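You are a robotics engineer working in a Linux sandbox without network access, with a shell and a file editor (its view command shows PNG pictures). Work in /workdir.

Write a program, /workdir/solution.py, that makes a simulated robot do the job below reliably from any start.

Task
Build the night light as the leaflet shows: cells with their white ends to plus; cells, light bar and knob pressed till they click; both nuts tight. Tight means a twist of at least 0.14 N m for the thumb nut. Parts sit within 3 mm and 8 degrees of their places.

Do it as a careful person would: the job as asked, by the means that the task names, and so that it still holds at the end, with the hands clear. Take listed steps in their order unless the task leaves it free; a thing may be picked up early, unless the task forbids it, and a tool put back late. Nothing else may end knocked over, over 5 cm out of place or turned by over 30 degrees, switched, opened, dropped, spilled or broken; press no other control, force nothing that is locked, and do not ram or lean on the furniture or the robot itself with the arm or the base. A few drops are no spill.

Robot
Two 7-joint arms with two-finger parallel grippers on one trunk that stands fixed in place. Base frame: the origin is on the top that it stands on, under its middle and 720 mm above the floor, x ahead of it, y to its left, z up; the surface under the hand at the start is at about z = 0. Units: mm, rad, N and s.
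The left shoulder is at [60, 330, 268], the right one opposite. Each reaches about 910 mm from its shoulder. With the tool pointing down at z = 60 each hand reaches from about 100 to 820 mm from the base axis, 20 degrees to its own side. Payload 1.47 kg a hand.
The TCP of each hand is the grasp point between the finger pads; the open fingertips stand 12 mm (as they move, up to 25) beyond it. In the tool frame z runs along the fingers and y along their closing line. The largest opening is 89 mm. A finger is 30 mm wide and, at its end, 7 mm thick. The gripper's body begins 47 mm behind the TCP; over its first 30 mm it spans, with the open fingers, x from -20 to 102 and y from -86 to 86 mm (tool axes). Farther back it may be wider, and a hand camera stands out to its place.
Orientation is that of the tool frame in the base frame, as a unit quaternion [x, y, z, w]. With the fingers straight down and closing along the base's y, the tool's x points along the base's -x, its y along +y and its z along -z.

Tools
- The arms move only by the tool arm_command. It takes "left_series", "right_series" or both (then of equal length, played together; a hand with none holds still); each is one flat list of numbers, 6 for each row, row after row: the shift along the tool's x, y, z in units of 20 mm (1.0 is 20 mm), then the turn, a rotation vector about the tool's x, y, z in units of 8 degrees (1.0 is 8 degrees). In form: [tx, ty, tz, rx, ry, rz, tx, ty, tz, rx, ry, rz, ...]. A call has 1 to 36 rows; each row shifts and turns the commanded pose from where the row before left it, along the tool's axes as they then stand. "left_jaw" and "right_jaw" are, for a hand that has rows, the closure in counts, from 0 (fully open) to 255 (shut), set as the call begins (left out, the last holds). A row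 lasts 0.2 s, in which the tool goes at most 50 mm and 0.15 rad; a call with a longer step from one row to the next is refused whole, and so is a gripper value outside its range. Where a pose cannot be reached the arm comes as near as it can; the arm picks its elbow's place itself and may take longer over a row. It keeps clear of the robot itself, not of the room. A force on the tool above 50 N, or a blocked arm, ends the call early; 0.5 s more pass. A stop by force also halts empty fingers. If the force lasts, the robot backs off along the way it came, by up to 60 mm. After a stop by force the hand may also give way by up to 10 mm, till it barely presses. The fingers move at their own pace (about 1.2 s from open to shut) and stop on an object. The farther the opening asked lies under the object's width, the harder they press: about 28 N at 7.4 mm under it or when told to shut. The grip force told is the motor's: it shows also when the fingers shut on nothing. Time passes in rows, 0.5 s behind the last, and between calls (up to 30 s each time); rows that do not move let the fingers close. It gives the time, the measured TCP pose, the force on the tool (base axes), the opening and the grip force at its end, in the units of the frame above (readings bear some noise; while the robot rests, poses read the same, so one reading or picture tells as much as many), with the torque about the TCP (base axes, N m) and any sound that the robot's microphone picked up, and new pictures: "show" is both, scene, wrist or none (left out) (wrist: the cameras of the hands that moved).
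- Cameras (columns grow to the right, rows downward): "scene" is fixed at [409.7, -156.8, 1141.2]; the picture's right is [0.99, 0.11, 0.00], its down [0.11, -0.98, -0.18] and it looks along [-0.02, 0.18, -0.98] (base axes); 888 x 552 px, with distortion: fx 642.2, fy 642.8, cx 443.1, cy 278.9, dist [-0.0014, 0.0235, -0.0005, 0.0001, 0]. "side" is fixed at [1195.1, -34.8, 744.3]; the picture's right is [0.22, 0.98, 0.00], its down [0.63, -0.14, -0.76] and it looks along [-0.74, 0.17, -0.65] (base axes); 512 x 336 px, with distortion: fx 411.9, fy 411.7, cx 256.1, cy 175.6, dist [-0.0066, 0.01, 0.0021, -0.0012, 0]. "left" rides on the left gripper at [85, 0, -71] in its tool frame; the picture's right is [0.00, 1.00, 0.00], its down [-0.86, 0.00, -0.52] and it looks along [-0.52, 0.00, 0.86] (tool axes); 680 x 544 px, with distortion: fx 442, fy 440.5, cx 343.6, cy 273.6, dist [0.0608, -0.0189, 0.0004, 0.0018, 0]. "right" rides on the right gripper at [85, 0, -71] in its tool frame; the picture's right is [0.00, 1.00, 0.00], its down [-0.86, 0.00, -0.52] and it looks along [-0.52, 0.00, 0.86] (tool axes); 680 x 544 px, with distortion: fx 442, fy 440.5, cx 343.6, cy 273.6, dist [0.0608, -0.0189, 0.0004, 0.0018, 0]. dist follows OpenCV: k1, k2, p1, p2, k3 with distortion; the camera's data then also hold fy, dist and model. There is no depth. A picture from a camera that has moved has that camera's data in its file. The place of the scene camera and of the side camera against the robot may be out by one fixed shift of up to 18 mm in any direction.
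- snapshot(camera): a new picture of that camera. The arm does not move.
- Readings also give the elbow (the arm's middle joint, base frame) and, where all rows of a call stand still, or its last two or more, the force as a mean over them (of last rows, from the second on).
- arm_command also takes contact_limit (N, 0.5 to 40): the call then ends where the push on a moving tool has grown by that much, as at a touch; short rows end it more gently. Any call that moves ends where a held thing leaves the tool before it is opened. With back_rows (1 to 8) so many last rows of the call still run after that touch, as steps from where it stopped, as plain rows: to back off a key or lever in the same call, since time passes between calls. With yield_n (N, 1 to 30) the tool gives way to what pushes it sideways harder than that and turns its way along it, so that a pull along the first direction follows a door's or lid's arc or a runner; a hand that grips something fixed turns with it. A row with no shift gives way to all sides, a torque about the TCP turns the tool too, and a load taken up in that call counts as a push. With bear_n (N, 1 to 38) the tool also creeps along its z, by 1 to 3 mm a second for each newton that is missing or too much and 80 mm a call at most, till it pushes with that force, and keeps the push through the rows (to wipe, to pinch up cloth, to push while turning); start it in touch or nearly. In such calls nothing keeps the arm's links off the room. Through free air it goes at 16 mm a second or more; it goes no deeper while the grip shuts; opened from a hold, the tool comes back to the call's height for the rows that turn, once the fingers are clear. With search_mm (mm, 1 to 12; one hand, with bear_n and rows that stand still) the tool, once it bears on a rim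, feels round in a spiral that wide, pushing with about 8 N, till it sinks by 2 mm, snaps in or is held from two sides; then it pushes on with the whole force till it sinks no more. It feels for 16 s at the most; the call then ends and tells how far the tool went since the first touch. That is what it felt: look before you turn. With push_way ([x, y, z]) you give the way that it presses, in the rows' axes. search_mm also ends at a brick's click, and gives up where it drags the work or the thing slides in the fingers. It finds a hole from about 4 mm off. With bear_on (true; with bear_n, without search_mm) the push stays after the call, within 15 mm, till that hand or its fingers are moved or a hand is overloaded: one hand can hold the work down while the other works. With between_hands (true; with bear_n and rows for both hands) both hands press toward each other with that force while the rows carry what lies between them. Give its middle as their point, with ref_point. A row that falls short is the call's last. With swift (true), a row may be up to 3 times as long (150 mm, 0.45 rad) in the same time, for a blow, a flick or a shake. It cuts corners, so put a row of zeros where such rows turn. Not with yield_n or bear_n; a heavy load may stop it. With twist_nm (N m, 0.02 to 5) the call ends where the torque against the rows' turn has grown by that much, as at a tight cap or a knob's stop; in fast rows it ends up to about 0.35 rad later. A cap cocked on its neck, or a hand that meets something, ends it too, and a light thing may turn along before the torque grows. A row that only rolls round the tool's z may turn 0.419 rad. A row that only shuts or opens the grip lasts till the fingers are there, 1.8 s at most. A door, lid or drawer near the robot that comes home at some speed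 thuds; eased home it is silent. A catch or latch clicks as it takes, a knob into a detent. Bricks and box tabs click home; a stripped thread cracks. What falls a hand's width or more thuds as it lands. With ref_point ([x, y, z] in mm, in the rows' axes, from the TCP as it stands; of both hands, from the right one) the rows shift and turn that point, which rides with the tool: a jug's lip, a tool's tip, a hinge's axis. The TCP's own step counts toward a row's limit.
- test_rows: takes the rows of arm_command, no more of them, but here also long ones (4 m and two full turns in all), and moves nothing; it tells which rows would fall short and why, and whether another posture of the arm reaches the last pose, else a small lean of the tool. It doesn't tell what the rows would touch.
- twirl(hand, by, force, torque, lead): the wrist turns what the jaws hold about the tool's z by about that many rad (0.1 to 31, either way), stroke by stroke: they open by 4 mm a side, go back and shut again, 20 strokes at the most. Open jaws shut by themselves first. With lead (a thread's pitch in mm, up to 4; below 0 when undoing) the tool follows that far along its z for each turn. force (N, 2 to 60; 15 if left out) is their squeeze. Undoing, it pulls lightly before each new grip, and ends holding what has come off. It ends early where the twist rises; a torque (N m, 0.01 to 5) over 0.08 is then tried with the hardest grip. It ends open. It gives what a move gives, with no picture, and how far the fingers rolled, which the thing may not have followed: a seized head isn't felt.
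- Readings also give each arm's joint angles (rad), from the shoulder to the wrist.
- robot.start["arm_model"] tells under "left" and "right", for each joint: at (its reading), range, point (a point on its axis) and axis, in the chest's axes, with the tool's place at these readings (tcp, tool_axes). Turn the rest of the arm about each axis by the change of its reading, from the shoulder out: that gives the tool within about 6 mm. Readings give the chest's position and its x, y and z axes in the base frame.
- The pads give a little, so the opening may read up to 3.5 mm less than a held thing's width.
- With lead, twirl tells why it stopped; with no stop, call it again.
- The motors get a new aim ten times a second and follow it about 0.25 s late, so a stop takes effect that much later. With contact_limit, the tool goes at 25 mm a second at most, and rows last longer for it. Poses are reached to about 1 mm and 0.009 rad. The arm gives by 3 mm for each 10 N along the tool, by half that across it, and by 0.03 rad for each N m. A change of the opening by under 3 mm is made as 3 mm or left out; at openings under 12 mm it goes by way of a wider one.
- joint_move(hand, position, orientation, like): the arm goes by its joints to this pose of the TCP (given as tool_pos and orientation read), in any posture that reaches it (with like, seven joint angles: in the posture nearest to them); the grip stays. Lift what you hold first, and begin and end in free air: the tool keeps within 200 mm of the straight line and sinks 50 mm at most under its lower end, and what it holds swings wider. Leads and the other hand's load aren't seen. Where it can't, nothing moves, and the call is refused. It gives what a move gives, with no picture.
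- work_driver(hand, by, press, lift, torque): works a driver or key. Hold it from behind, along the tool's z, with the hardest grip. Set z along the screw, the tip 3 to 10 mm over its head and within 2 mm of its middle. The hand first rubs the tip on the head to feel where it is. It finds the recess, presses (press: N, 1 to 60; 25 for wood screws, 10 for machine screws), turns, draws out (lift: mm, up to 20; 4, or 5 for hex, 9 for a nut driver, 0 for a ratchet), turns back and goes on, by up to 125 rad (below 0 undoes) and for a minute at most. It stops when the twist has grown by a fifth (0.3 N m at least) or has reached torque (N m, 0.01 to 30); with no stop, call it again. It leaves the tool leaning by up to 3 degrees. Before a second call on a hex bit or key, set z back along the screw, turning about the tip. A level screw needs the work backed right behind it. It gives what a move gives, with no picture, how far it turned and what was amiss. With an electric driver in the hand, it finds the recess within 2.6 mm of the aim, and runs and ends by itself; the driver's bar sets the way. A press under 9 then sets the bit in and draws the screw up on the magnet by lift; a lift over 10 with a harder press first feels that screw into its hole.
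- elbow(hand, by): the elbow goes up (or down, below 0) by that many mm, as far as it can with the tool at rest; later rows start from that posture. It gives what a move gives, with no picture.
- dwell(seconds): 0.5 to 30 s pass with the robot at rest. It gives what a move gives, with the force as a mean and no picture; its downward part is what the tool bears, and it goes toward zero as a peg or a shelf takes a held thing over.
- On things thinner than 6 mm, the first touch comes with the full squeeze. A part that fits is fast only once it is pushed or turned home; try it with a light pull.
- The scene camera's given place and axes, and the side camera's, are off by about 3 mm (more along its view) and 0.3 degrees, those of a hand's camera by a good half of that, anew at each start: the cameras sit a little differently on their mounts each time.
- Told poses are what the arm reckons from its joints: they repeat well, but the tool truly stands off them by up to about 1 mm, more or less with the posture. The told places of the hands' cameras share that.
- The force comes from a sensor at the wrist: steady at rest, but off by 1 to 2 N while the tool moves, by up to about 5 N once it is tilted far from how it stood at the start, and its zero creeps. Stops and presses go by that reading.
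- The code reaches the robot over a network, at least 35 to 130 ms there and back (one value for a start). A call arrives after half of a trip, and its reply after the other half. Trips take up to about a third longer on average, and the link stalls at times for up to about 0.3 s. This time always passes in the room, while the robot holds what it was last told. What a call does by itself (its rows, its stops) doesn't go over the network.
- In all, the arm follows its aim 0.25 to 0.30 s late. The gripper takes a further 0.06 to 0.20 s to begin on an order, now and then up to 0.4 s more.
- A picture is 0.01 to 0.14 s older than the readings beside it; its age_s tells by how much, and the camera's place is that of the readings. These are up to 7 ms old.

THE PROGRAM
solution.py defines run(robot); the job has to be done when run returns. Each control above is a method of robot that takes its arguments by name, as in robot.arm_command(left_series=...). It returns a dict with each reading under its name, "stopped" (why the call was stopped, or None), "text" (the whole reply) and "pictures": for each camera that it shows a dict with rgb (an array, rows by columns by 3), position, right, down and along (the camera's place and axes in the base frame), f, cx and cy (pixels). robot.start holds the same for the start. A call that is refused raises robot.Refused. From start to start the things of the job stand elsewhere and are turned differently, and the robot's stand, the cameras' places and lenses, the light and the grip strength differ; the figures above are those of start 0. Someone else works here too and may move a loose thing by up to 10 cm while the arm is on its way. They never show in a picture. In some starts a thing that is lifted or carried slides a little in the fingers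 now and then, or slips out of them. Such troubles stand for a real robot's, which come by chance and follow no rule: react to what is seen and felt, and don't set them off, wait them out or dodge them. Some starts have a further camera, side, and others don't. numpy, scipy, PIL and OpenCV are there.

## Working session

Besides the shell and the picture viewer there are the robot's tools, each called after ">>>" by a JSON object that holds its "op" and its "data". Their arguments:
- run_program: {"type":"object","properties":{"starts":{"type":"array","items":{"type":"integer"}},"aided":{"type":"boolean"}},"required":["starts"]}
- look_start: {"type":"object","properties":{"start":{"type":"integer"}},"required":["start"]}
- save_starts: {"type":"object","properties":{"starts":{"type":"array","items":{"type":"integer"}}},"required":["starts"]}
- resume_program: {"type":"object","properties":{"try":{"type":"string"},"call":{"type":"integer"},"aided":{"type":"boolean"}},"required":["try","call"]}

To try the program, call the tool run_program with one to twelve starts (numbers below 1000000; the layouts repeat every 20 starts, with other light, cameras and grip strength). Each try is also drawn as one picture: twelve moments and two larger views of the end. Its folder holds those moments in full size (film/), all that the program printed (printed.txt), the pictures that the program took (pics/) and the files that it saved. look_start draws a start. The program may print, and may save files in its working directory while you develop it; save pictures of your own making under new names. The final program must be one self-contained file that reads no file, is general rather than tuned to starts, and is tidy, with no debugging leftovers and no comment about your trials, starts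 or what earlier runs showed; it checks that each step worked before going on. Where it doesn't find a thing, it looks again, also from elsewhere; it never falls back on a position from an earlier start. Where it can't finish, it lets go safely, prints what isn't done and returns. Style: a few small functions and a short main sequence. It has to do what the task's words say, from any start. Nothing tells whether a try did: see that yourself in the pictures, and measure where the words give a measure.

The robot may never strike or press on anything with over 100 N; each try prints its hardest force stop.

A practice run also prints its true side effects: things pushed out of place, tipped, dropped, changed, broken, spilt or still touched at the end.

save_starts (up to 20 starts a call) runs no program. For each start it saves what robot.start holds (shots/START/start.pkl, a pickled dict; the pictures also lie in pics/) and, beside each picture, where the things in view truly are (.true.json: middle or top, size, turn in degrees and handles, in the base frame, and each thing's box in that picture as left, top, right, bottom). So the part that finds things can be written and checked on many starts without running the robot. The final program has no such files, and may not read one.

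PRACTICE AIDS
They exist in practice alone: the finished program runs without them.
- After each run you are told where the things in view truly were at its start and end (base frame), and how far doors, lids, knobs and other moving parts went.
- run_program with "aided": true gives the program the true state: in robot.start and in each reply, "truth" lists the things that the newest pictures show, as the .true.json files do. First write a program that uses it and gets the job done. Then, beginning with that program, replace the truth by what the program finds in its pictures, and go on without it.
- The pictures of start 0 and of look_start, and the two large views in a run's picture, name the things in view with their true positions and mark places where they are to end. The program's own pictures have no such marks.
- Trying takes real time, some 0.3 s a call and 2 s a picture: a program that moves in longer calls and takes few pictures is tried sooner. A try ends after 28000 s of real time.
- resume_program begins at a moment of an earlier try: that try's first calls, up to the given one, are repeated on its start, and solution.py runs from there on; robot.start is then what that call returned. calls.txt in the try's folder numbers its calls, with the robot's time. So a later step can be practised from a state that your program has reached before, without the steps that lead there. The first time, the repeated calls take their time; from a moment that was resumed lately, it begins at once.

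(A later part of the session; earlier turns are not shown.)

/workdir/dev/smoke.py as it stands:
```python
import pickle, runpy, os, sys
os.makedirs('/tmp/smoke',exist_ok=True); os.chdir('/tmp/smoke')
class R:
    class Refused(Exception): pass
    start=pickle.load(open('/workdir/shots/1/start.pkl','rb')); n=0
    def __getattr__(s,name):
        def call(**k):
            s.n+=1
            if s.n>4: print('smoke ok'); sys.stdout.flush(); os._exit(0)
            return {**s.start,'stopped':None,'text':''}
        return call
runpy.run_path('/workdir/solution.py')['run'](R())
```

```bash
cd /workdir; ls; ls runs | tail -20; wc -l src/*; cat mk.sh
```

```text
dev
fk.sh
lg.sh
mk.sh
mont.py
pics
pr.sh
runs
shots
solution.py
src
start0
truth.py
v
015_start61
015_start62
015_start66
015_start74
015_start75
016_start44
017_start101
017_start102
017_start103
017_start105
017_start107
017_start109
019_start121
019_start122
019_start123
019_start125
019_start127
019_start129
019_start136
019_start139
  100 src/a_geom.py
  212 src/b_things.py
  272 src/c_vision.py
  163 src/d_arm.py
  239 src/e_bench.py
  426 src/f_steps.py
 1412 total
#!/bin/bash
cd /workdir
if [ "$1" = final ]; then cat src/*.py > solution.py; else cat src/*.py dev/dbg.py $1 > solution.py; fi
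python -m pyflakes solution.py 2>/dev/null; python -c "import ast;ast.parse(open('solution.py').read())"; wc -l solution.py
python dev/smoke.py 2>&1 | tail -3
```

```bash
cd /workdir; cat src/a_geom.py src/b_things.py
```

```text
"""Builds the night light kit: cells, light bar, cover, thumb nuts, knob and the three panels.

Every thing is a set of coloured convex solids. The hand cameras find it by its colours and fit its edges; grasps and
paths are chosen clear of all solids; each part is measured again in the fingers before it is put in its place.
Frames are 4x4 matrices in the robot's base frame; units are mm, rad and N.
"""
from collections import namedtuple
from functools import lru_cache
from itertools import product
from operator import itemgetter

import cv2
import numpy as np
from numpy import pi
from numpy.linalg import inv, norm
from scipy.ndimage import binary_dilation, distance_transform_edt
from scipy.spatial import ConvexHull
from scipy.spatial.distance import cdist
from scipy.spatial.transform import Rotation


# ---------------------------------------------------------------------------------------------------------- geometry

first = itemgetter(0)


def pose(place=(0, 0, 0), turn=(0, 0, 0)):
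    """The frame at a place, turned by a rotation vector."""
    frame = np.eye(4)
    frame[:3, :3], frame[:3, 3] = cv2.Rodrigues(np.array(turn, float))[0], place
    return frame


def turn_of(frame):
    return Rotation.from_matrix(frame[:3, :3]).as_rotvec()


def apply(frame, points):
    return np.asarray(points, float) @ frame[:3, :3].T + frame[:3, 3]


def moved(frame, shift=(0, 0, 0), turn=(0, 0, 0)):
    """The frame shifted, and turned about its own origin, in the base's axes."""
    return pose(frame[:3, 3] + shift, turn) @ pose(-frame[:3, 3]) @ frame


def raised(frame, height):
    return moved(frame, (0, 0, height))


def downward(place, yaw, tilt=0.0):
    """A tool frame with the fingers down and the camera on the side that yaw points to; tilt raises the camera."""
    return pose(place, (0, 0, yaw)) @ pose(turn=(pi, 0, 0)) @ pose(turn=(0, tilt, 0))


def yaw_of(frame):
    """The heading of the frame's x axis, for an upright frame and for a downward one."""
    return np.arctan2(-frame[0, 1] * np.sign(frame[2, 2]), frame[1, 1] * np.sign(frame[2, 2]))


def lean_of(frame):
    """The angle between the frame's z axis and straight up."""
    return np.arccos(np.clip(frame[2, 2], -1, 1))


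def levelled(frame, middle, axis):
    """The frame turned about its x or z axis (0 or 2) through the middle, till y is level and the third axis points up."""
    turns = [pose(middle, np.eye(3)[axis] * angle) @ pose(-middle) for angle in np.arange(0, 2 * pi, 0.02)]
    return frame @ max(turns, key=lambda turn: (frame @ turn)[2, 2 - axis])


def grid(*axes):
    return np.stack(np.meshgrid(*axes, indexing="ij"), -1).reshape(-1, len(axes))


def prism(outline, low, high):
    return np.array([(x, y, z) for x, y in outline for z in (low, high)], float)


def block(length, width, low, high, x=0, y=0):
    return prism(grid((-0.5, 0.5), (-0.5, 0.5)) * (length, width) + (x, y), low, high)


def circle(radius, x=0, y=0, sides=20):
    angles = np.arange(sides) * 2 * pi / sides
    return np.column_stack([x + radius * np.cos(angles), y + radius * np.sin(angles)])


def drum(radius, low, high, x=0, y=0, sides=20):
    return prism(circle(radius, x, y, sides), low, high)


def rounded(length, width, radius):
    corners = grid((-1, 1), (-1, 1)) * (length / 2 - radius, width / 2 - radius)
    return np.vstack([circle(radius, x, y, 8) for x, y in corners])


def sheet(outline, back=-2, front=2):
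    """A flat upright piece whose outline is given in x and z."""
    return prism(outline, back, front)[:, [0, 2, 1]]


# ------------------------------------------------------------------------------------------------------------ things

class Kind:
    """A shape made of convex solids, each with the shade that it shows (None where its outline is of no use).

    It is searched for by its slices (shades and planes) at about the height level. rests are the frames in which it may
    lie, seen from an upright one on the same spot; play tells how far its height, roll and pitch may differ from those.
    """

    def __init__(self, name, solids, step, slices=(), level=0, rests=(np.eye(4),), play=(0.5, 1e-4, 1e-4), least=1):
        self.name, self.solids, self.step, self.least = name, solids, step, least
        self.slices, self.level, self.rests, self.play = slices, level, rests, play
        hulls = [ConvexHull(corners) for _, corners in solids]
        faces = [np.unique(hull.equations.round(5), axis=0) for hull in hulls]
        self.planes = np.array([np.resize(planes, (max(map(len, faces)), 4)) for planes in faces])
        self.shades = np.array([str(shade) for shade, _ in solids])
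        self.corners = [hull.points[hull.vertices] for hull in hulls]
        edges = [self.edge_points(hull) for hull in hulls]
        self.points, self.along, self.face_a, self.face_b = np.vstack(edges).transpose(1, 0, 2)
        self.point_shades = np.repeat(self.shades, [len(points) for points in edges])
        self.surface = np.vstack([self.points, *self.corners])
        self.middle, self.half = (self.surface.max(0) + self.surface.min(0)) / 2, np.ptp(self.surface, axis=0) / 2
        self.radius = norm(self.surface - self.middle, axis=1).max()

    def edge_points(self, hull):
        """Points along a solid's edges, each with its edge's direction and the normals of the faces that meet there."""
        rows = []
        for face, side in product(range(len(hull.simplices)), range(3)):
            other = hull.neighbors[face, side]
            normals = hull.equations[[face, other], :3]
            start, end = hull.points[np.delete(hull.simplices[face], side)]
            length = norm(end - start)
            if face < other and normals[0] @ normals[1] < 0.9999 and length > 0.5:
                count = max(self.least, round(length / self.step))
                rows += [(start + (end - start) * (n + 0.5) / count, (end - start) / length, *normals)
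                         for n in range(count)]
        return np.array(rows)

    def outside(self, points):
        """How far each point lies outside each solid (below 0 inside)."""
        return (np.tensordot(points, self.planes[..., :3], (1, 2)) + self.planes[..., 3]).max(-1)

    def crossed(self, eye, points, grown, which=slice(None)):
        """Whether the line from the eye to each point passes through one of the solids."""
        planes = self.planes[which]
        height = planes[..., :3] @ eye + planes[..., 3] - grown
        rate = np.tensordot(points - eye, planes[..., :3], (1, 2)) + 1e-9
        share = -height / rate
        enters, leaves = np.where(rate < 0, share, 0).max(-1), np.where(rate > 0, share, 1).min(-1)
        return ((enters > 0) & (enters < np.minimum(leaves, 1))).any(-1)


class Thing:
    """A kind at a frame."""

    def __init__(self, kind, frame=np.eye(4)):
        self.kind, self.frame = kind, frame

    @property
    def middle(self):
        return apply(self.frame, self.kind.middle)

    def local(self, points):
        return (points - self.frame[:3, 3]) @ self.frame[:3, :3]

    def room_to(self, other, limit):
        """How far it is from another thing, up to the limit (below 0 where they overlap)."""
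        if norm(self.middle - other.middle) < self.kind.radius + other.kind.radius + limit:
            for one, two in ((self, other), (other, self)):
                points = two.local(apply(one.frame, one.kind.surface))
                near = (abs(points - two.kind.middle) < two.kind.half + limit).all(1)
                limit = two.kind.outside(points[near]).min(initial=limit)
        return limit


def tipped(angles, headings, height):
    """Frames leant by the angles toward so many headings, about a point at that height."""
    return [pose((0, 0, height + 3), (-y, x, 0)) @ pose((0, 0, -height))
            for angle in angles for x, y in circle(angle, sides=headings)]


def flat(height):
    return pose((0, 0, height))


def panel(name, shade, pieces):
    solids = [(shade, sheet(piece)) for piece in [grid((-TAB / 2, TAB / 2), (0, SLOT_DEPTH)), *pieces]]
    return Kind(name, solids, 3, [(shade, pose((0, 0, 40), (pi / 2, 0, 0)))], BOARD_TOP, play=(0.5, 0.02, 0.002), least=4)


def peak(x, half, foot, top):
    return [(x - half, foot), (x + half, foot), (x, top)]


HALF_TURN = pose(turn=(0, 0, pi))
BOTH_WAYS = [np.eye(4), HALF_TURN]
ON_SIDE = [2, 0, 1]
KNOB_FLIP, NUT_FLIP = pose((0, 0, 16.3), (pi, 0, 0)), pose((0, 0, 14), (pi, 0, 0))
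LOOSELY = (8, 0.3, 0.3)
BOARD_TOP = 10
STAND_PLACES = [(205, -90), (205, -5), (205, 80)]
TAB, SLOT_DEPTH = 70, 8

BOARD = Kind("board", [
    ("grey", block(600, 320, 0, BOARD_TOP)),
    ("white", block(130, 18, 10, 10.05, 0, -145)),
    *[("wood", block(7, 22, 10, 27, x, -20)) for x in (-262, -228, -180, -146)],
    *[("wood", block(8, 40, 10, 20, x, -100)) for x in (-250, -160)],
    *[(None, drum(4, 10, 22, x, 50, 8)) for x in (-245, -180)],
    *[("wood", block(60, 5, 10, 22, x, y + side)) for x, y in STAND_PLACES for side in (-4.8, 4.8)],
], 8, [("grey", flat(10))], 0, BOTH_WAYS)

LEAFLET = Kind("leaflet", [
    ("grey", prism([(-96, 0), (96, 0), (55, 267), (53, 267)], -210, 210)[:, ON_SIDE]),
], 10, [("grey", pose((0, -21.5, 133.5), (np.arctan2(267, 149), 0, 0)))])

PLATE = [
    ("wood", prism(rounded(190, 94, 4), 0, 10)),
    *[(None, drum(2.5, 10, 58, x, 18, 8)) for x in (-84, 84)],
    ("white", drum(6.8, 10, 14, 0, -30)),
    (None, drum(3, 13, 22, 0, -30, 8)),
]

BASE = Kind("base", [
    *PLATE,
    ("dark", block(116, 12.9, 10, 13, 0, 18)),
    *[("dark", block(12.4, 16, 10, 30, x, 18)) for x in (-64, 64)],
    (None, block(6, 12, 10, 28, 0, 18)),
    *[(None, block(6, 20, 10, 22, x, 18)) for x in (-46.5, -12.5, 12.5, 46.5)],
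    *[("white", block(8.9, 2.05, 10.1, 10.2, x, 1)) for x in (-46.5, -12.5, 12.5, 46.5)],
    *[("white", block(2.05, 8.9, 10.1, 10.2, x, 1)) for x in (-12.5, 46.5)],
], 3, [("wood", flat(10)), ("dark", flat(14))], BOARD_TOP, BOTH_WAYS)

COVER = Kind("cover", [
    ("wood", np.vstack([prism(rounded(190, 58.5, 2.5), 0, 37.3), prism(rounded(189, 57, 2.5), 37.3, 38)])),
    *[("dark", block(70.4, 4.3, 37.95, 38.05, 0, y)) for y in (-15, 0, 15)],
    *[("dark", drum(3.15, 37.95, 38.05, x, 0, 12)) for x in (-84, 84)],
], 3, [("wood", flat(38)), ("dark", flat(38))], BOARD_TOP, play=(0.5, 0.01, 0.01))

COVERED_BASE = Kind("base", PLATE + [(shade, corners + (0, 18, 10)) for shade, corners in COVER.solids], 3,
                    [("wood", flat(10)), ("wood", flat(48)), ("dark", flat(48))], BOARD_TOP, BOTH_WAYS)

BAR = Kind("light bar", [
    ("white", block(139.7, 35.8, 6.7, 13)),
    *[(None, block(4, 4, 0, 7, x)) for x in (-64, 64)],
    *[("yellow", block(4.4, 4.4, 13, 14.8, x, y)) for x, y in grid(np.arange(-36, 37, 12), (-13, 0, 13))],
], 3, [("white", flat(13))], 10, [np.eye(4), *tipped([0.3], 4, 10)], LOOSELY)

CELL = Kind("cell", [
    ("green", drum(6.8, -24.4, 12.2, 0, 6.9, 16)[:, ON_SIDE]),
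    ("white", drum(7.0, 12.2, 24.4, 0, 6.9, 16)[:, ON_SIDE]),
], 2, [("green", flat(7)), ("white", flat(7))], 6, [np.eye(4), *tipped([0.25], 2, 7)], LOOSELY)

KNOB = Kind("knob", [
    ("dark", np.vstack([drum(10.5, 0, 15.3), drum(9.2, 15.3, 16.3)])),
], 2, [("dark", flat(8))], 8, [np.eye(4), *tipped([0.6], 4, 8), *tipped([pi / 2], 8, 8)], (5, 0.25, 0.25))

NUT = Kind("thumb nut", [
    (None, np.vstack([drum(11, 5, 13.4), drum(10, 13.4, 14)])),
    ("yellow", drum(11.3, 13.3, 13.4)),
    ("yellow", drum(10.3, 4.9, 5)),
    (None, drum(7, 0, 5, sides=10)),
    ("dark", drum(3.05, 13.95, 14.05, sides=12)),
], 2, [("yellow", flat(13.35))], 20, [flat(12), np.eye(4), NUT_FLIP, *tipped([pi / 2], 8, 8)], (3, 0.02, 0.02))

PANELS = [
    panel("forest panel", "green", [grid((-50, 50), (8, 26)), *[peak(x, 9.8, 26, top) for x, top in (
        (-36, 48.5), (-14, 55.5), (14, 55.5), (36, 48.5))]]),
    panel("mountain panel", "blue", [grid((-50, 50), (8, 43)), peak(0, 28.5, 43, 82.5), *[
        [(50 * side, 43), (31 * side, 65), (8 * side, 43)] for side in (-1, 1)]]),
    panel("sun panel", "yellow", [np.vstack([grid((-50, 50), (8,)), circle(50, 0, 66, 48)])]),
]
PARTS = [COVER, *PANELS, BAR, NUT, NUT, CELL, CELL, KNOB]
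SMALL = [CELL, KNOB, NUT]

CLEARING = Kind("clearing", [(None, drum(45, BOARD_TOP + 5, 40))], 10)
UNSEEN = Kind("unseen", [(None, block(800, 1200, 0, 270, 515))], 20)
TABLE = Kind("table", [(None, block(4000, 4000, -100, 0))], 4000)
STAND = Kind("robot", [(None, drum(radius, 0, top, x, y, 12)) for radius, top, x, y in (
    (66, 10, 60, -330), (66, 10, 60, 330), (52, 170, 60, -330), (52, 170, 60, 330), (42, 140, 0, 0), (18, 700, 0, 0))], 10)
BERTH = Kind("berth", [(None, drum(*size, 60, y, 16)) for size in ((74, 15, 330), (86, 60, 100)) for y in (-330, 330)], 10)


def tip_reach(gap):
    """How far the fingertips stand beyond the TCP at this opening."""
    return np.sqrt(55 ** 2 - ((gap - 17.5) / 2) ** 2) - 29.7


def mirrored(solids):
    return [(shade, corners * (1, side, 1)) for shade, corners in solids for side in (-1, 1)]


OPEN = 88.9
OPEN_FINGERS = Kind("fingers", mirrored([
    ("dark", sheet(rounded(29.5, 34, 2.9) + (0, -5.5), 44.45, 46.4)),
    ("dark", sheet(rounded(31.2, 44, 2.9) + (0, -9.5), 46.15, 51.55)),
    ("dark", block(15.8, 6, -48, 1.2, 0, 55.25)),
]), 1.5)


@lru_cache(None)
def hand_kind(gap):
    """The gripper and its camera at this opening, in the tool frame."""
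    tip, half = tip_reach(gap), gap / 2
    finger = np.vstack([sheet(rounded(31, 39, 3) + (0, tip - 19.3), half, half + 7),
                        block(16, 14, tip - 11, tip - 11, 0, half + 7), block(20, 20, tip - 62, tip - 55, 0, half + 22)])
    knuckles = block(32, half + 42, -90, tip - 58, 0, half / 2 + 21)
    body = [block(58, 100, -160, -47, 8.5), block(72, 36, -105, -53, 66), block(40, 80, -125, -83, -38),
            drum(50, -260, -160, sides=12)]
    return Kind("hand", mirrored([("dark", finger), (None, knuckles)]) + [(None, corners) for corners in body], 3)
```

```bash
cd /workdir; cat src/c_vision.py
```

```text
# ------------------------------------------------------------------------------------------------------------ vision

SURE, LIKELY = 0.6, 0.45
WORK_AREA = (40, 820), (-500, 500)
SHADES = {  # each is higher on a thing of that colour than around it
    "white": lambda r, g, b: np.minimum(np.minimum(r, g), b),
    "dark": lambda r, g, b: -(r + g + b) / 3,
    "grey": lambda r, g, b: b - r,
    "blue": lambda r, g, b: b - r,
    "wood": lambda r, g, b: r - (g + b) / 2,
    "green": lambda r, g, b: g - r,
    "yellow": lambda r, g, b: 0.6 * (r + g - b),
}


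class View:
    """A picture of a hand's camera, with the camera's frame and the hand that shows in it."""

    def __init__(self, picture, frame, hand):
        self.rgb, self.frame, self.hand, self.shades = picture["rgb"], frame, hand, {}
        self.focus = picture["f"]
        self.lens = np.array([[picture["f"], 0, picture["cx"]], [0, picture["fy"], picture["cy"]], [0, 0, 1]])
        self.distortion = np.array(picture["dist"], float)

    @property
    def eye(self):
        return self.frame[:3, 3]

    def move(self, correction):
        self.frame, self.hand = correction @ self.frame, [Thing(part.kind, correction @ part.frame) for part in self.hand]

    def shade(self, name):
        """The picture in one shade, freed of distortion."""
        if name not in self.shades:
            image = cv2.GaussianBlur(SHADES[name](*cv2.split(self.rgb.astype(np.float32))), (0, 0), 0.6)
            maps = cv2.initUndistortRectifyMap(self.lens, self.distortion, None, self.lens, image.shape[::-1], 5)
            self.shades[name] = cv2.remap(image, *maps, cv2.INTER_CUBIC, borderValue=np.nan)
        return self.shades[name]

    def project(self, points):
        """The pixels of points, and their depths."""
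        scaled = (points - self.eye) @ self.frame[:3, :3] @ self.lens.T
        return scaled[..., :2] / np.maximum(scaled[..., 2:], 1), scaled[..., 2]

    def shows(self, points, border=0):
        pixels, depths = self.project(points)
        return (depths > 20) & ((pixels > border) & (pixels < np.array(self.rgb.shape[1::-1]) - border)).all(-1)


def sample(image, pixels):
    return cv2.remap(image, pixels.astype(np.float32), None, cv2.INTER_LINEAR, borderValue=np.nan)


def in_line(view, thing, other):
    """Whether the other thing may cover this one in the view, or show right behind it."""
    rays = np.array([thing.middle, other.middle]) - view.eye
    ranges = norm(rays, axis=1)
    widths = np.arcsin(np.minimum(np.array([thing.kind.radius, other.kind.radius]) / ranges, 1))
    return widths[1] > 1.5 or np.arccos(np.clip(rays[0] @ rays[1] / ranges.prod(), -1, 1)) < widths.sum()


def outline(view, thing, others):
    """The thing's edge points that stand out in the view, with the outward normal across the line of sight at each."""
    kind, eye = thing.kind, thing.local(view.eye)
    rays = kind.points - eye
    on_rim = ((kind.face_a * rays).sum(1) > 0) != ((kind.face_b * rays).sum(1) > 0)
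    index = np.flatnonzero(on_rim & (kind.point_shades != "None") & view.shows(apply(thing.frame, kind.points), 12))
    rays = rays[index] / norm(rays[index], axis=1)[:, None]
    normals = np.cross(rays, kind.along[index])
    lengthwise = norm(normals, axis=1)
    normals *= (np.sign((normals * (kind.face_a + kind.face_b)[index]).sum(1)) / (lengthwise + 1e-9))[:, None]
    points, rays, normals = apply(thing.frame, kind.points[index]), *(np.array([rays, normals]) @ thing.frame[:3, :3].T)
    clear, shades = lengthwise > 0.3, kind.point_shades[index]
    for other in [thing, *(other for other in others if in_line(view, thing, other))]:
        eye, grown = other.local(view.eye), 1 if other in view.hand else -0.3
        clear &= ~other.kind.crossed(eye, other.local(points - 2 * rays), grown)
        for shade in set(shades) & set(other.kind.shades):
            chosen = shades == shade
            behind = other.local((points + 1.2 * normals + 150 * rays)[chosen])
            clear[chosen] &= ~other.kind.crossed(eye, behind, 0, other.kind.shades == shade)
    return index[clear], points[clear], normals[clear]


def find_edges(view, thing, others, reach):
    """For each outline point, the plane through the eye and the nearest edge of its shade, within reach mm.

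    Rows hold the point in the thing's frame, the plane, the edge's strength (0 to 1) and the size of a pixel there.
    """
    index, points, normals = outline(view, thing, others)
    if not len(index):
        return np.zeros((0, 9))
    pixels, depths = view.project(points)
    across = (normals @ view.frame[:3, :3])[:, :2]
    across /= norm(across, axis=1)[:, None]
    span = max(2.0, reach * view.focus / np.median(depths))
    offsets = np.arange(-np.ceil(span) - 1.5, np.ceil(span) + 1.6, 0.5)
    profiles, shades = np.zeros((len(index), len(offsets))), thing.kind.point_shades[index]
    for shade in set(shades):
        chosen = shades == shade
        profiles[chosen] = sample(view.shade(shade), pixels[chosen, None] + offsets[:, None] * across[chosen, None])
    falls, offsets = np.nan_to_num(profiles[:, :-4] - profiles[:, 4:]), offsets[2:-2]
    peaks = falls[:, 1:-1] * (falls[:, 1:-1] >= np.maximum(falls[:, :-2], falls[:, 2:]))
    best = 1 + (peaks * np.exp(-0.5 * (offsets[1:-1] / span) ** 2)).argmax(1)
    before, fall, after = np.take_along_axis(falls, best[:, None] + (-1, 0, 1), 1).T
    offset = offsets[best] + 0.5 * np.clip((before - after) / np.minimum(2 * (before - 2 * fall + after), -1e-6), -1, 1)
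    strength = np.clip((fall - 3) / 12, 0, 1) * (fall >= np.maximum(before, after))
    lines = np.column_stack([across, -(across * pixels).sum(1) - offset]) @ view.lens @ view.frame[:3, :3].T
    lines /= norm(lines, axis=1)[:, None]
    return np.column_stack([thing.kind.points[index], lines, -lines @ view.eye, strength, depths / view.focus])


def stiffness(shifts, turns, frame=np.eye(4)):
    """The weight of a belief about a frame, from how far it may be off along and about the axes of a frame."""
    axes = np.kron(np.eye(2), frame[:3, :3])
    return axes @ np.diag(1 / np.square([*shifts, *turns])) @ axes.T


def fit(kind, guess, belief, views, others, reaches=(3, 1.5, 0.8)):
    """The frame near the guess at which the kind's outline lies on edges, and the share of the outline that does."""
    frame = guess
    for reach in reaches:
        edges = np.vstack([find_edges(view, Thing(kind, frame), [*others, *view.hand], reach) for view in views])
        normals, strength, noise = edges[:, 3:6], edges[:, 7], np.hypot(0.6 * edges[:, 8], 0.2)
        for _ in range(4):
            points = apply(frame, edges[:, :3])
            misses = (points * normals).sum(1) + edges[:, 6]
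            weights = strength / (1 + (misses / np.maximum(reach / 2, noise)) ** 2) ** 2 / (3 * noise) ** 2
            rates = np.hstack([normals, np.cross(points - frame[:3, 3], normals)])
            drift = np.r_[(frame - guess)[:3, 3], turn_of(frame @ inv(guess))]
            step = np.linalg.solve(belief + rates.T * weights @ rates, -belief @ drift - rates.T @ (weights * misses))
            frame = moved(frame, step[:3], step[3:])
    return frame, (strength * np.exp(-0.25 * (misses / noise) ** 2)).sum() / (len(edges) + 5)


def mask_of(view, kind, others):
    """An image that is NaN where the view shows the robot, or a known thing that could be taken for the kind."""
    mask = np.zeros(view.rgb.shape[:2], np.float32)
    for other in [*others, *view.hand]:
        for shade, corners in zip(other.kind.shades, other.kind.corners):
            pixels, depths = view.project(apply(other.frame, corners))
            if depths.min() > 5 and (shade == kind.slices[0][0] or other.kind.name in ("hand", "leaflet", "robot")):
                hull = cv2.convexHull(np.int32(pixels))
                cv2.polylines(cv2.fillConvexPoly(mask, hull, np.nan), [hull], True, np.nan, 5)
    return mask


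def contrast_pairs(kind, shade, plane):
    """Pairs of points in a plane through the kind, one just inside and one just outside its solids of that shade."""
    span = np.arange(-1.6 * kind.radius - 10, 1.6 * kind.radius + 10, kind.step)
    points = apply(plane, grid(span, span, [0]))
    inside = (kind.outside(points)[:, kind.shades == shade].min(1) < 0.1).reshape(len(span), -1)
    depths, nearest = distance_transform_edt(binary_dilation(inside), return_indices=True)
    points, chosen = points.reshape(len(span), -1, 3), inside & (depths < 4.5)
    return np.random.default_rng(0).permutation(np.stack([points[chosen], points[tuple(nearest)][chosen]], 1))[:60]


def likely_places(kind, views, others, count):
    """The upright frames at which the kind's outline shows the most contrast, the best first."""
    step, masks = kind.step, [mask_of(view, kind, others) for view in views]
    border = int(1.6 * kind.radius / step) + 8
    xs, ys = (np.arange(low - border * step, high + border * step, step) for low, high in WORK_AREA)

    @lru_cache(None)
    def layer(shade, height):
        places = grid(xs, ys, [height]).reshape(len(xs), len(ys), 3)
        seen = np.array([sample(view.shade(shade) + mask, view.project(places)[0]) for view, mask in zip(views, masks)])
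        mean = cv2.divide(np.nansum(seen, 0), np.isfinite(seen).sum(0, np.float32))
        return np.maximum(mean, np.nanpercentile(mean, 90)) if kind is KNOB else mean

    def shifted(shade, point):
        row, column, level = np.round(point / (step, step, 2 * step)).astype(int) + (border, border, 0)
        return layer(shade, 2 * step * level)[row:row + len(xs) - 2 * border, column:column + len(ys) - 2 * border]

    yaws = np.linspace(0, 2 * pi, 1 if kind in (KNOB, NUT) else 48, endpoint=False)
    scores = np.zeros((len(yaws), len(xs) - 2 * border, len(ys) - 2 * border), np.float32)
    for shade, plane in kind.slices:
        pairs = contrast_pairs(kind, shade, plane)
        for score, yaw in zip(scores, yaws):
            for inner, outer in apply(pose((0, 0, kind.level), (0, 0, yaw)), pairs):
                score += cv2.patchNaNs(shifted(shade, inner) - shifted(shade, outer), 0).clip(-40, 40) / len(pairs)
    best, found = scores.max(0), []
    for board in (other for other in others if other.kind is BOARD):
        places = board.local(grid(xs[border:-border], ys[border:-border], [0]))
        best[(abs(places[:, :2]) > BOARD.half[:2] + 200).any(1).reshape(best.shape)] = -99
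    for _ in range(count):
        row, column = np.unravel_index(best.argmax(), best.shape)
        found.append(pose((xs[row + border], ys[column + border], 0), (0, 0, yaws[scores[:, row, column].argmax()])))
        cv2.circle(best, (int(column), int(row)), 4, -99, -1)
    return found


def tumbled(kind, places, views, others, seed):
    """The frame near these places, turned any way, in which a flat kind shows the most contrast along its outline."""
    (shade, plane), dice, count = kind.slices[0], np.random.default_rng(seed), 3000
    images = [view.shade(shade) + mask_of(view, kind, others) for view in views]
    inner, outer = (contrast_pairs(kind, shade, plane) - kind.middle).transpose(1, 0, 2)
    turns = Rotation.random(count, random_state=seed)
    middles = np.resize([apply(place, kind.middle) for place in places], (count, 3))
    for spread in np.geomspace(1, 0.04, 14):
        turns = Rotation.from_rotvec(dice.normal(0, 0.4 * spread, (count, 3))) * turns
        middles = middles + dice.normal(0, 20 * spread, (count, 3))
        pairs = np.vstack([inner * (1 - spread * dice.random((len(inner), 1))), outer + 2 * spread * (outer - inner)])
        points = middles[:, None] + pairs @ turns.as_matrix().transpose(0, 2, 1)
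        seen = np.array([np.split(sample(image, view.project(points)[0]), 2, 1) for view, image in zip(views, images)])
        scores = np.nan_to_num(seen[:, 0] - seen[:, 1]).clip(-40, 40).mean((0, 2)) + points[..., 2].min(1).clip(max=0)
        best = np.resize(np.argsort(-scores)[:int(30 + 300 * spread)], count)
        turns, middles = turns[best], middles[best]
    return pose(middles[0], turns[0].as_rotvec()) @ pose(-kind.middle)


def is_possible(thing, others):
    """Whether the thing is neither on top of a known one of its kind nor, if it is small, inside another."""
    return all(norm(thing.middle - other.middle) > 10 if other.kind is thing.kind else thing.kind not in SMALL
               or other.kind.outside(other.local(thing.middle[None])).min() > -3 for other in others)


def settle(kind, guesses, views, others, reaches):
    """The best fit from these guesses, as a thing, and its support. The first guess is trusted a little more."""
    def tried(guess, play, reaches, bonus):
        belief = stiffness((20, 20, play[0]), (*play[1:], 0.3), pose(turn=(0, 0, yaw_of(guess))))
        frame, support = fit(kind, guess, belief, views, others, reaches)
        support *= is_possible(Thing(kind, frame), others)
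        return support + bonus, Thing(kind, frame), support

    fits = [tried(guesses[0], kind.play, reaches[-2:], 0.03)]
    fits += [tried(guess, kind.play, reaches, 0.03 * (guess is guesses[0])) for guess in guesses]
    best = max(fits, key=first)
    if kind in PARTS:
        best = max(best, tried(best[1].frame, LOOSELY, reaches, -0.05), key=first)
    return best[1:]


def floor_under(point, boards):
    return BOARD_TOP * any((abs(board.local(point)[:2]) < BOARD.half[:2] + 1).all() for board in boards)


def search(kind, views, others):
    """Things of this kind that the views seem to show, each with its support, the best first."""
    found, boards = [], [other for other in others if other.kind is BOARD]
    places, reaches = likely_places(kind, views, others, 6), (2 * kind.step, kind.step, 2, 1)
    for place in places:
        if kind in (COVER, *PANELS) and place[:3, 0] @ boards[0].frame[:3, 0] < 0:
            place = place @ HALF_TURN
        guesses = [raised(place, floor_under(apply(place, kind.middle), boards)) @ rest for rest in kind.rests]
        found.append(settle(kind, guesses, views, others, reaches))
    for seed in range(4 * (kind in PANELS)):
        if max(support for _, support in found) < SURE + 0.05:
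            found.append(settle(kind, [tumbled(kind, places, views, others, seed)], views, others, reaches))
    return sorted(found, key=lambda pair: -pair[1])


def hole_vote(knob, views):
    """Above 0 where the views show a hole in the knob's underside or none in its top; below 0 the other way round."""
    vote = 0
    for view, (height, side) in product(views, ((0, -1), (16, 1))):
        eye = knob.local(view.eye) - (0, 0, height)
        if side * eye[2] > 0.25 * norm(eye):
            rings = apply(knob.frame, [drum(radius, height, height) for radius in (1.5, 6.5)])
            inner, outer = np.median(sample(view.shade("dark"), view.project(rings)[0]), 1)
            vote += side * np.nan_to_num(inner / outer - 0.8)
    return vote


def align(views, board, others):
    """Shifts each view so that all agree on where the board is."""
    belief = stiffness((3, 3, 0.01), (1e-4, 1e-4, 0.003))
    seen = [fit(BOARD, board.frame, belief, [view], others, (8, 5, 3, 2))[0] for view in views]
    board.frame = moved(board.frame, np.mean([frame - board.frame for frame in seen], 0)[:3, 3])
    for view, frame in zip(views, seen):
        view.move(board.frame @ inv(frame))
```

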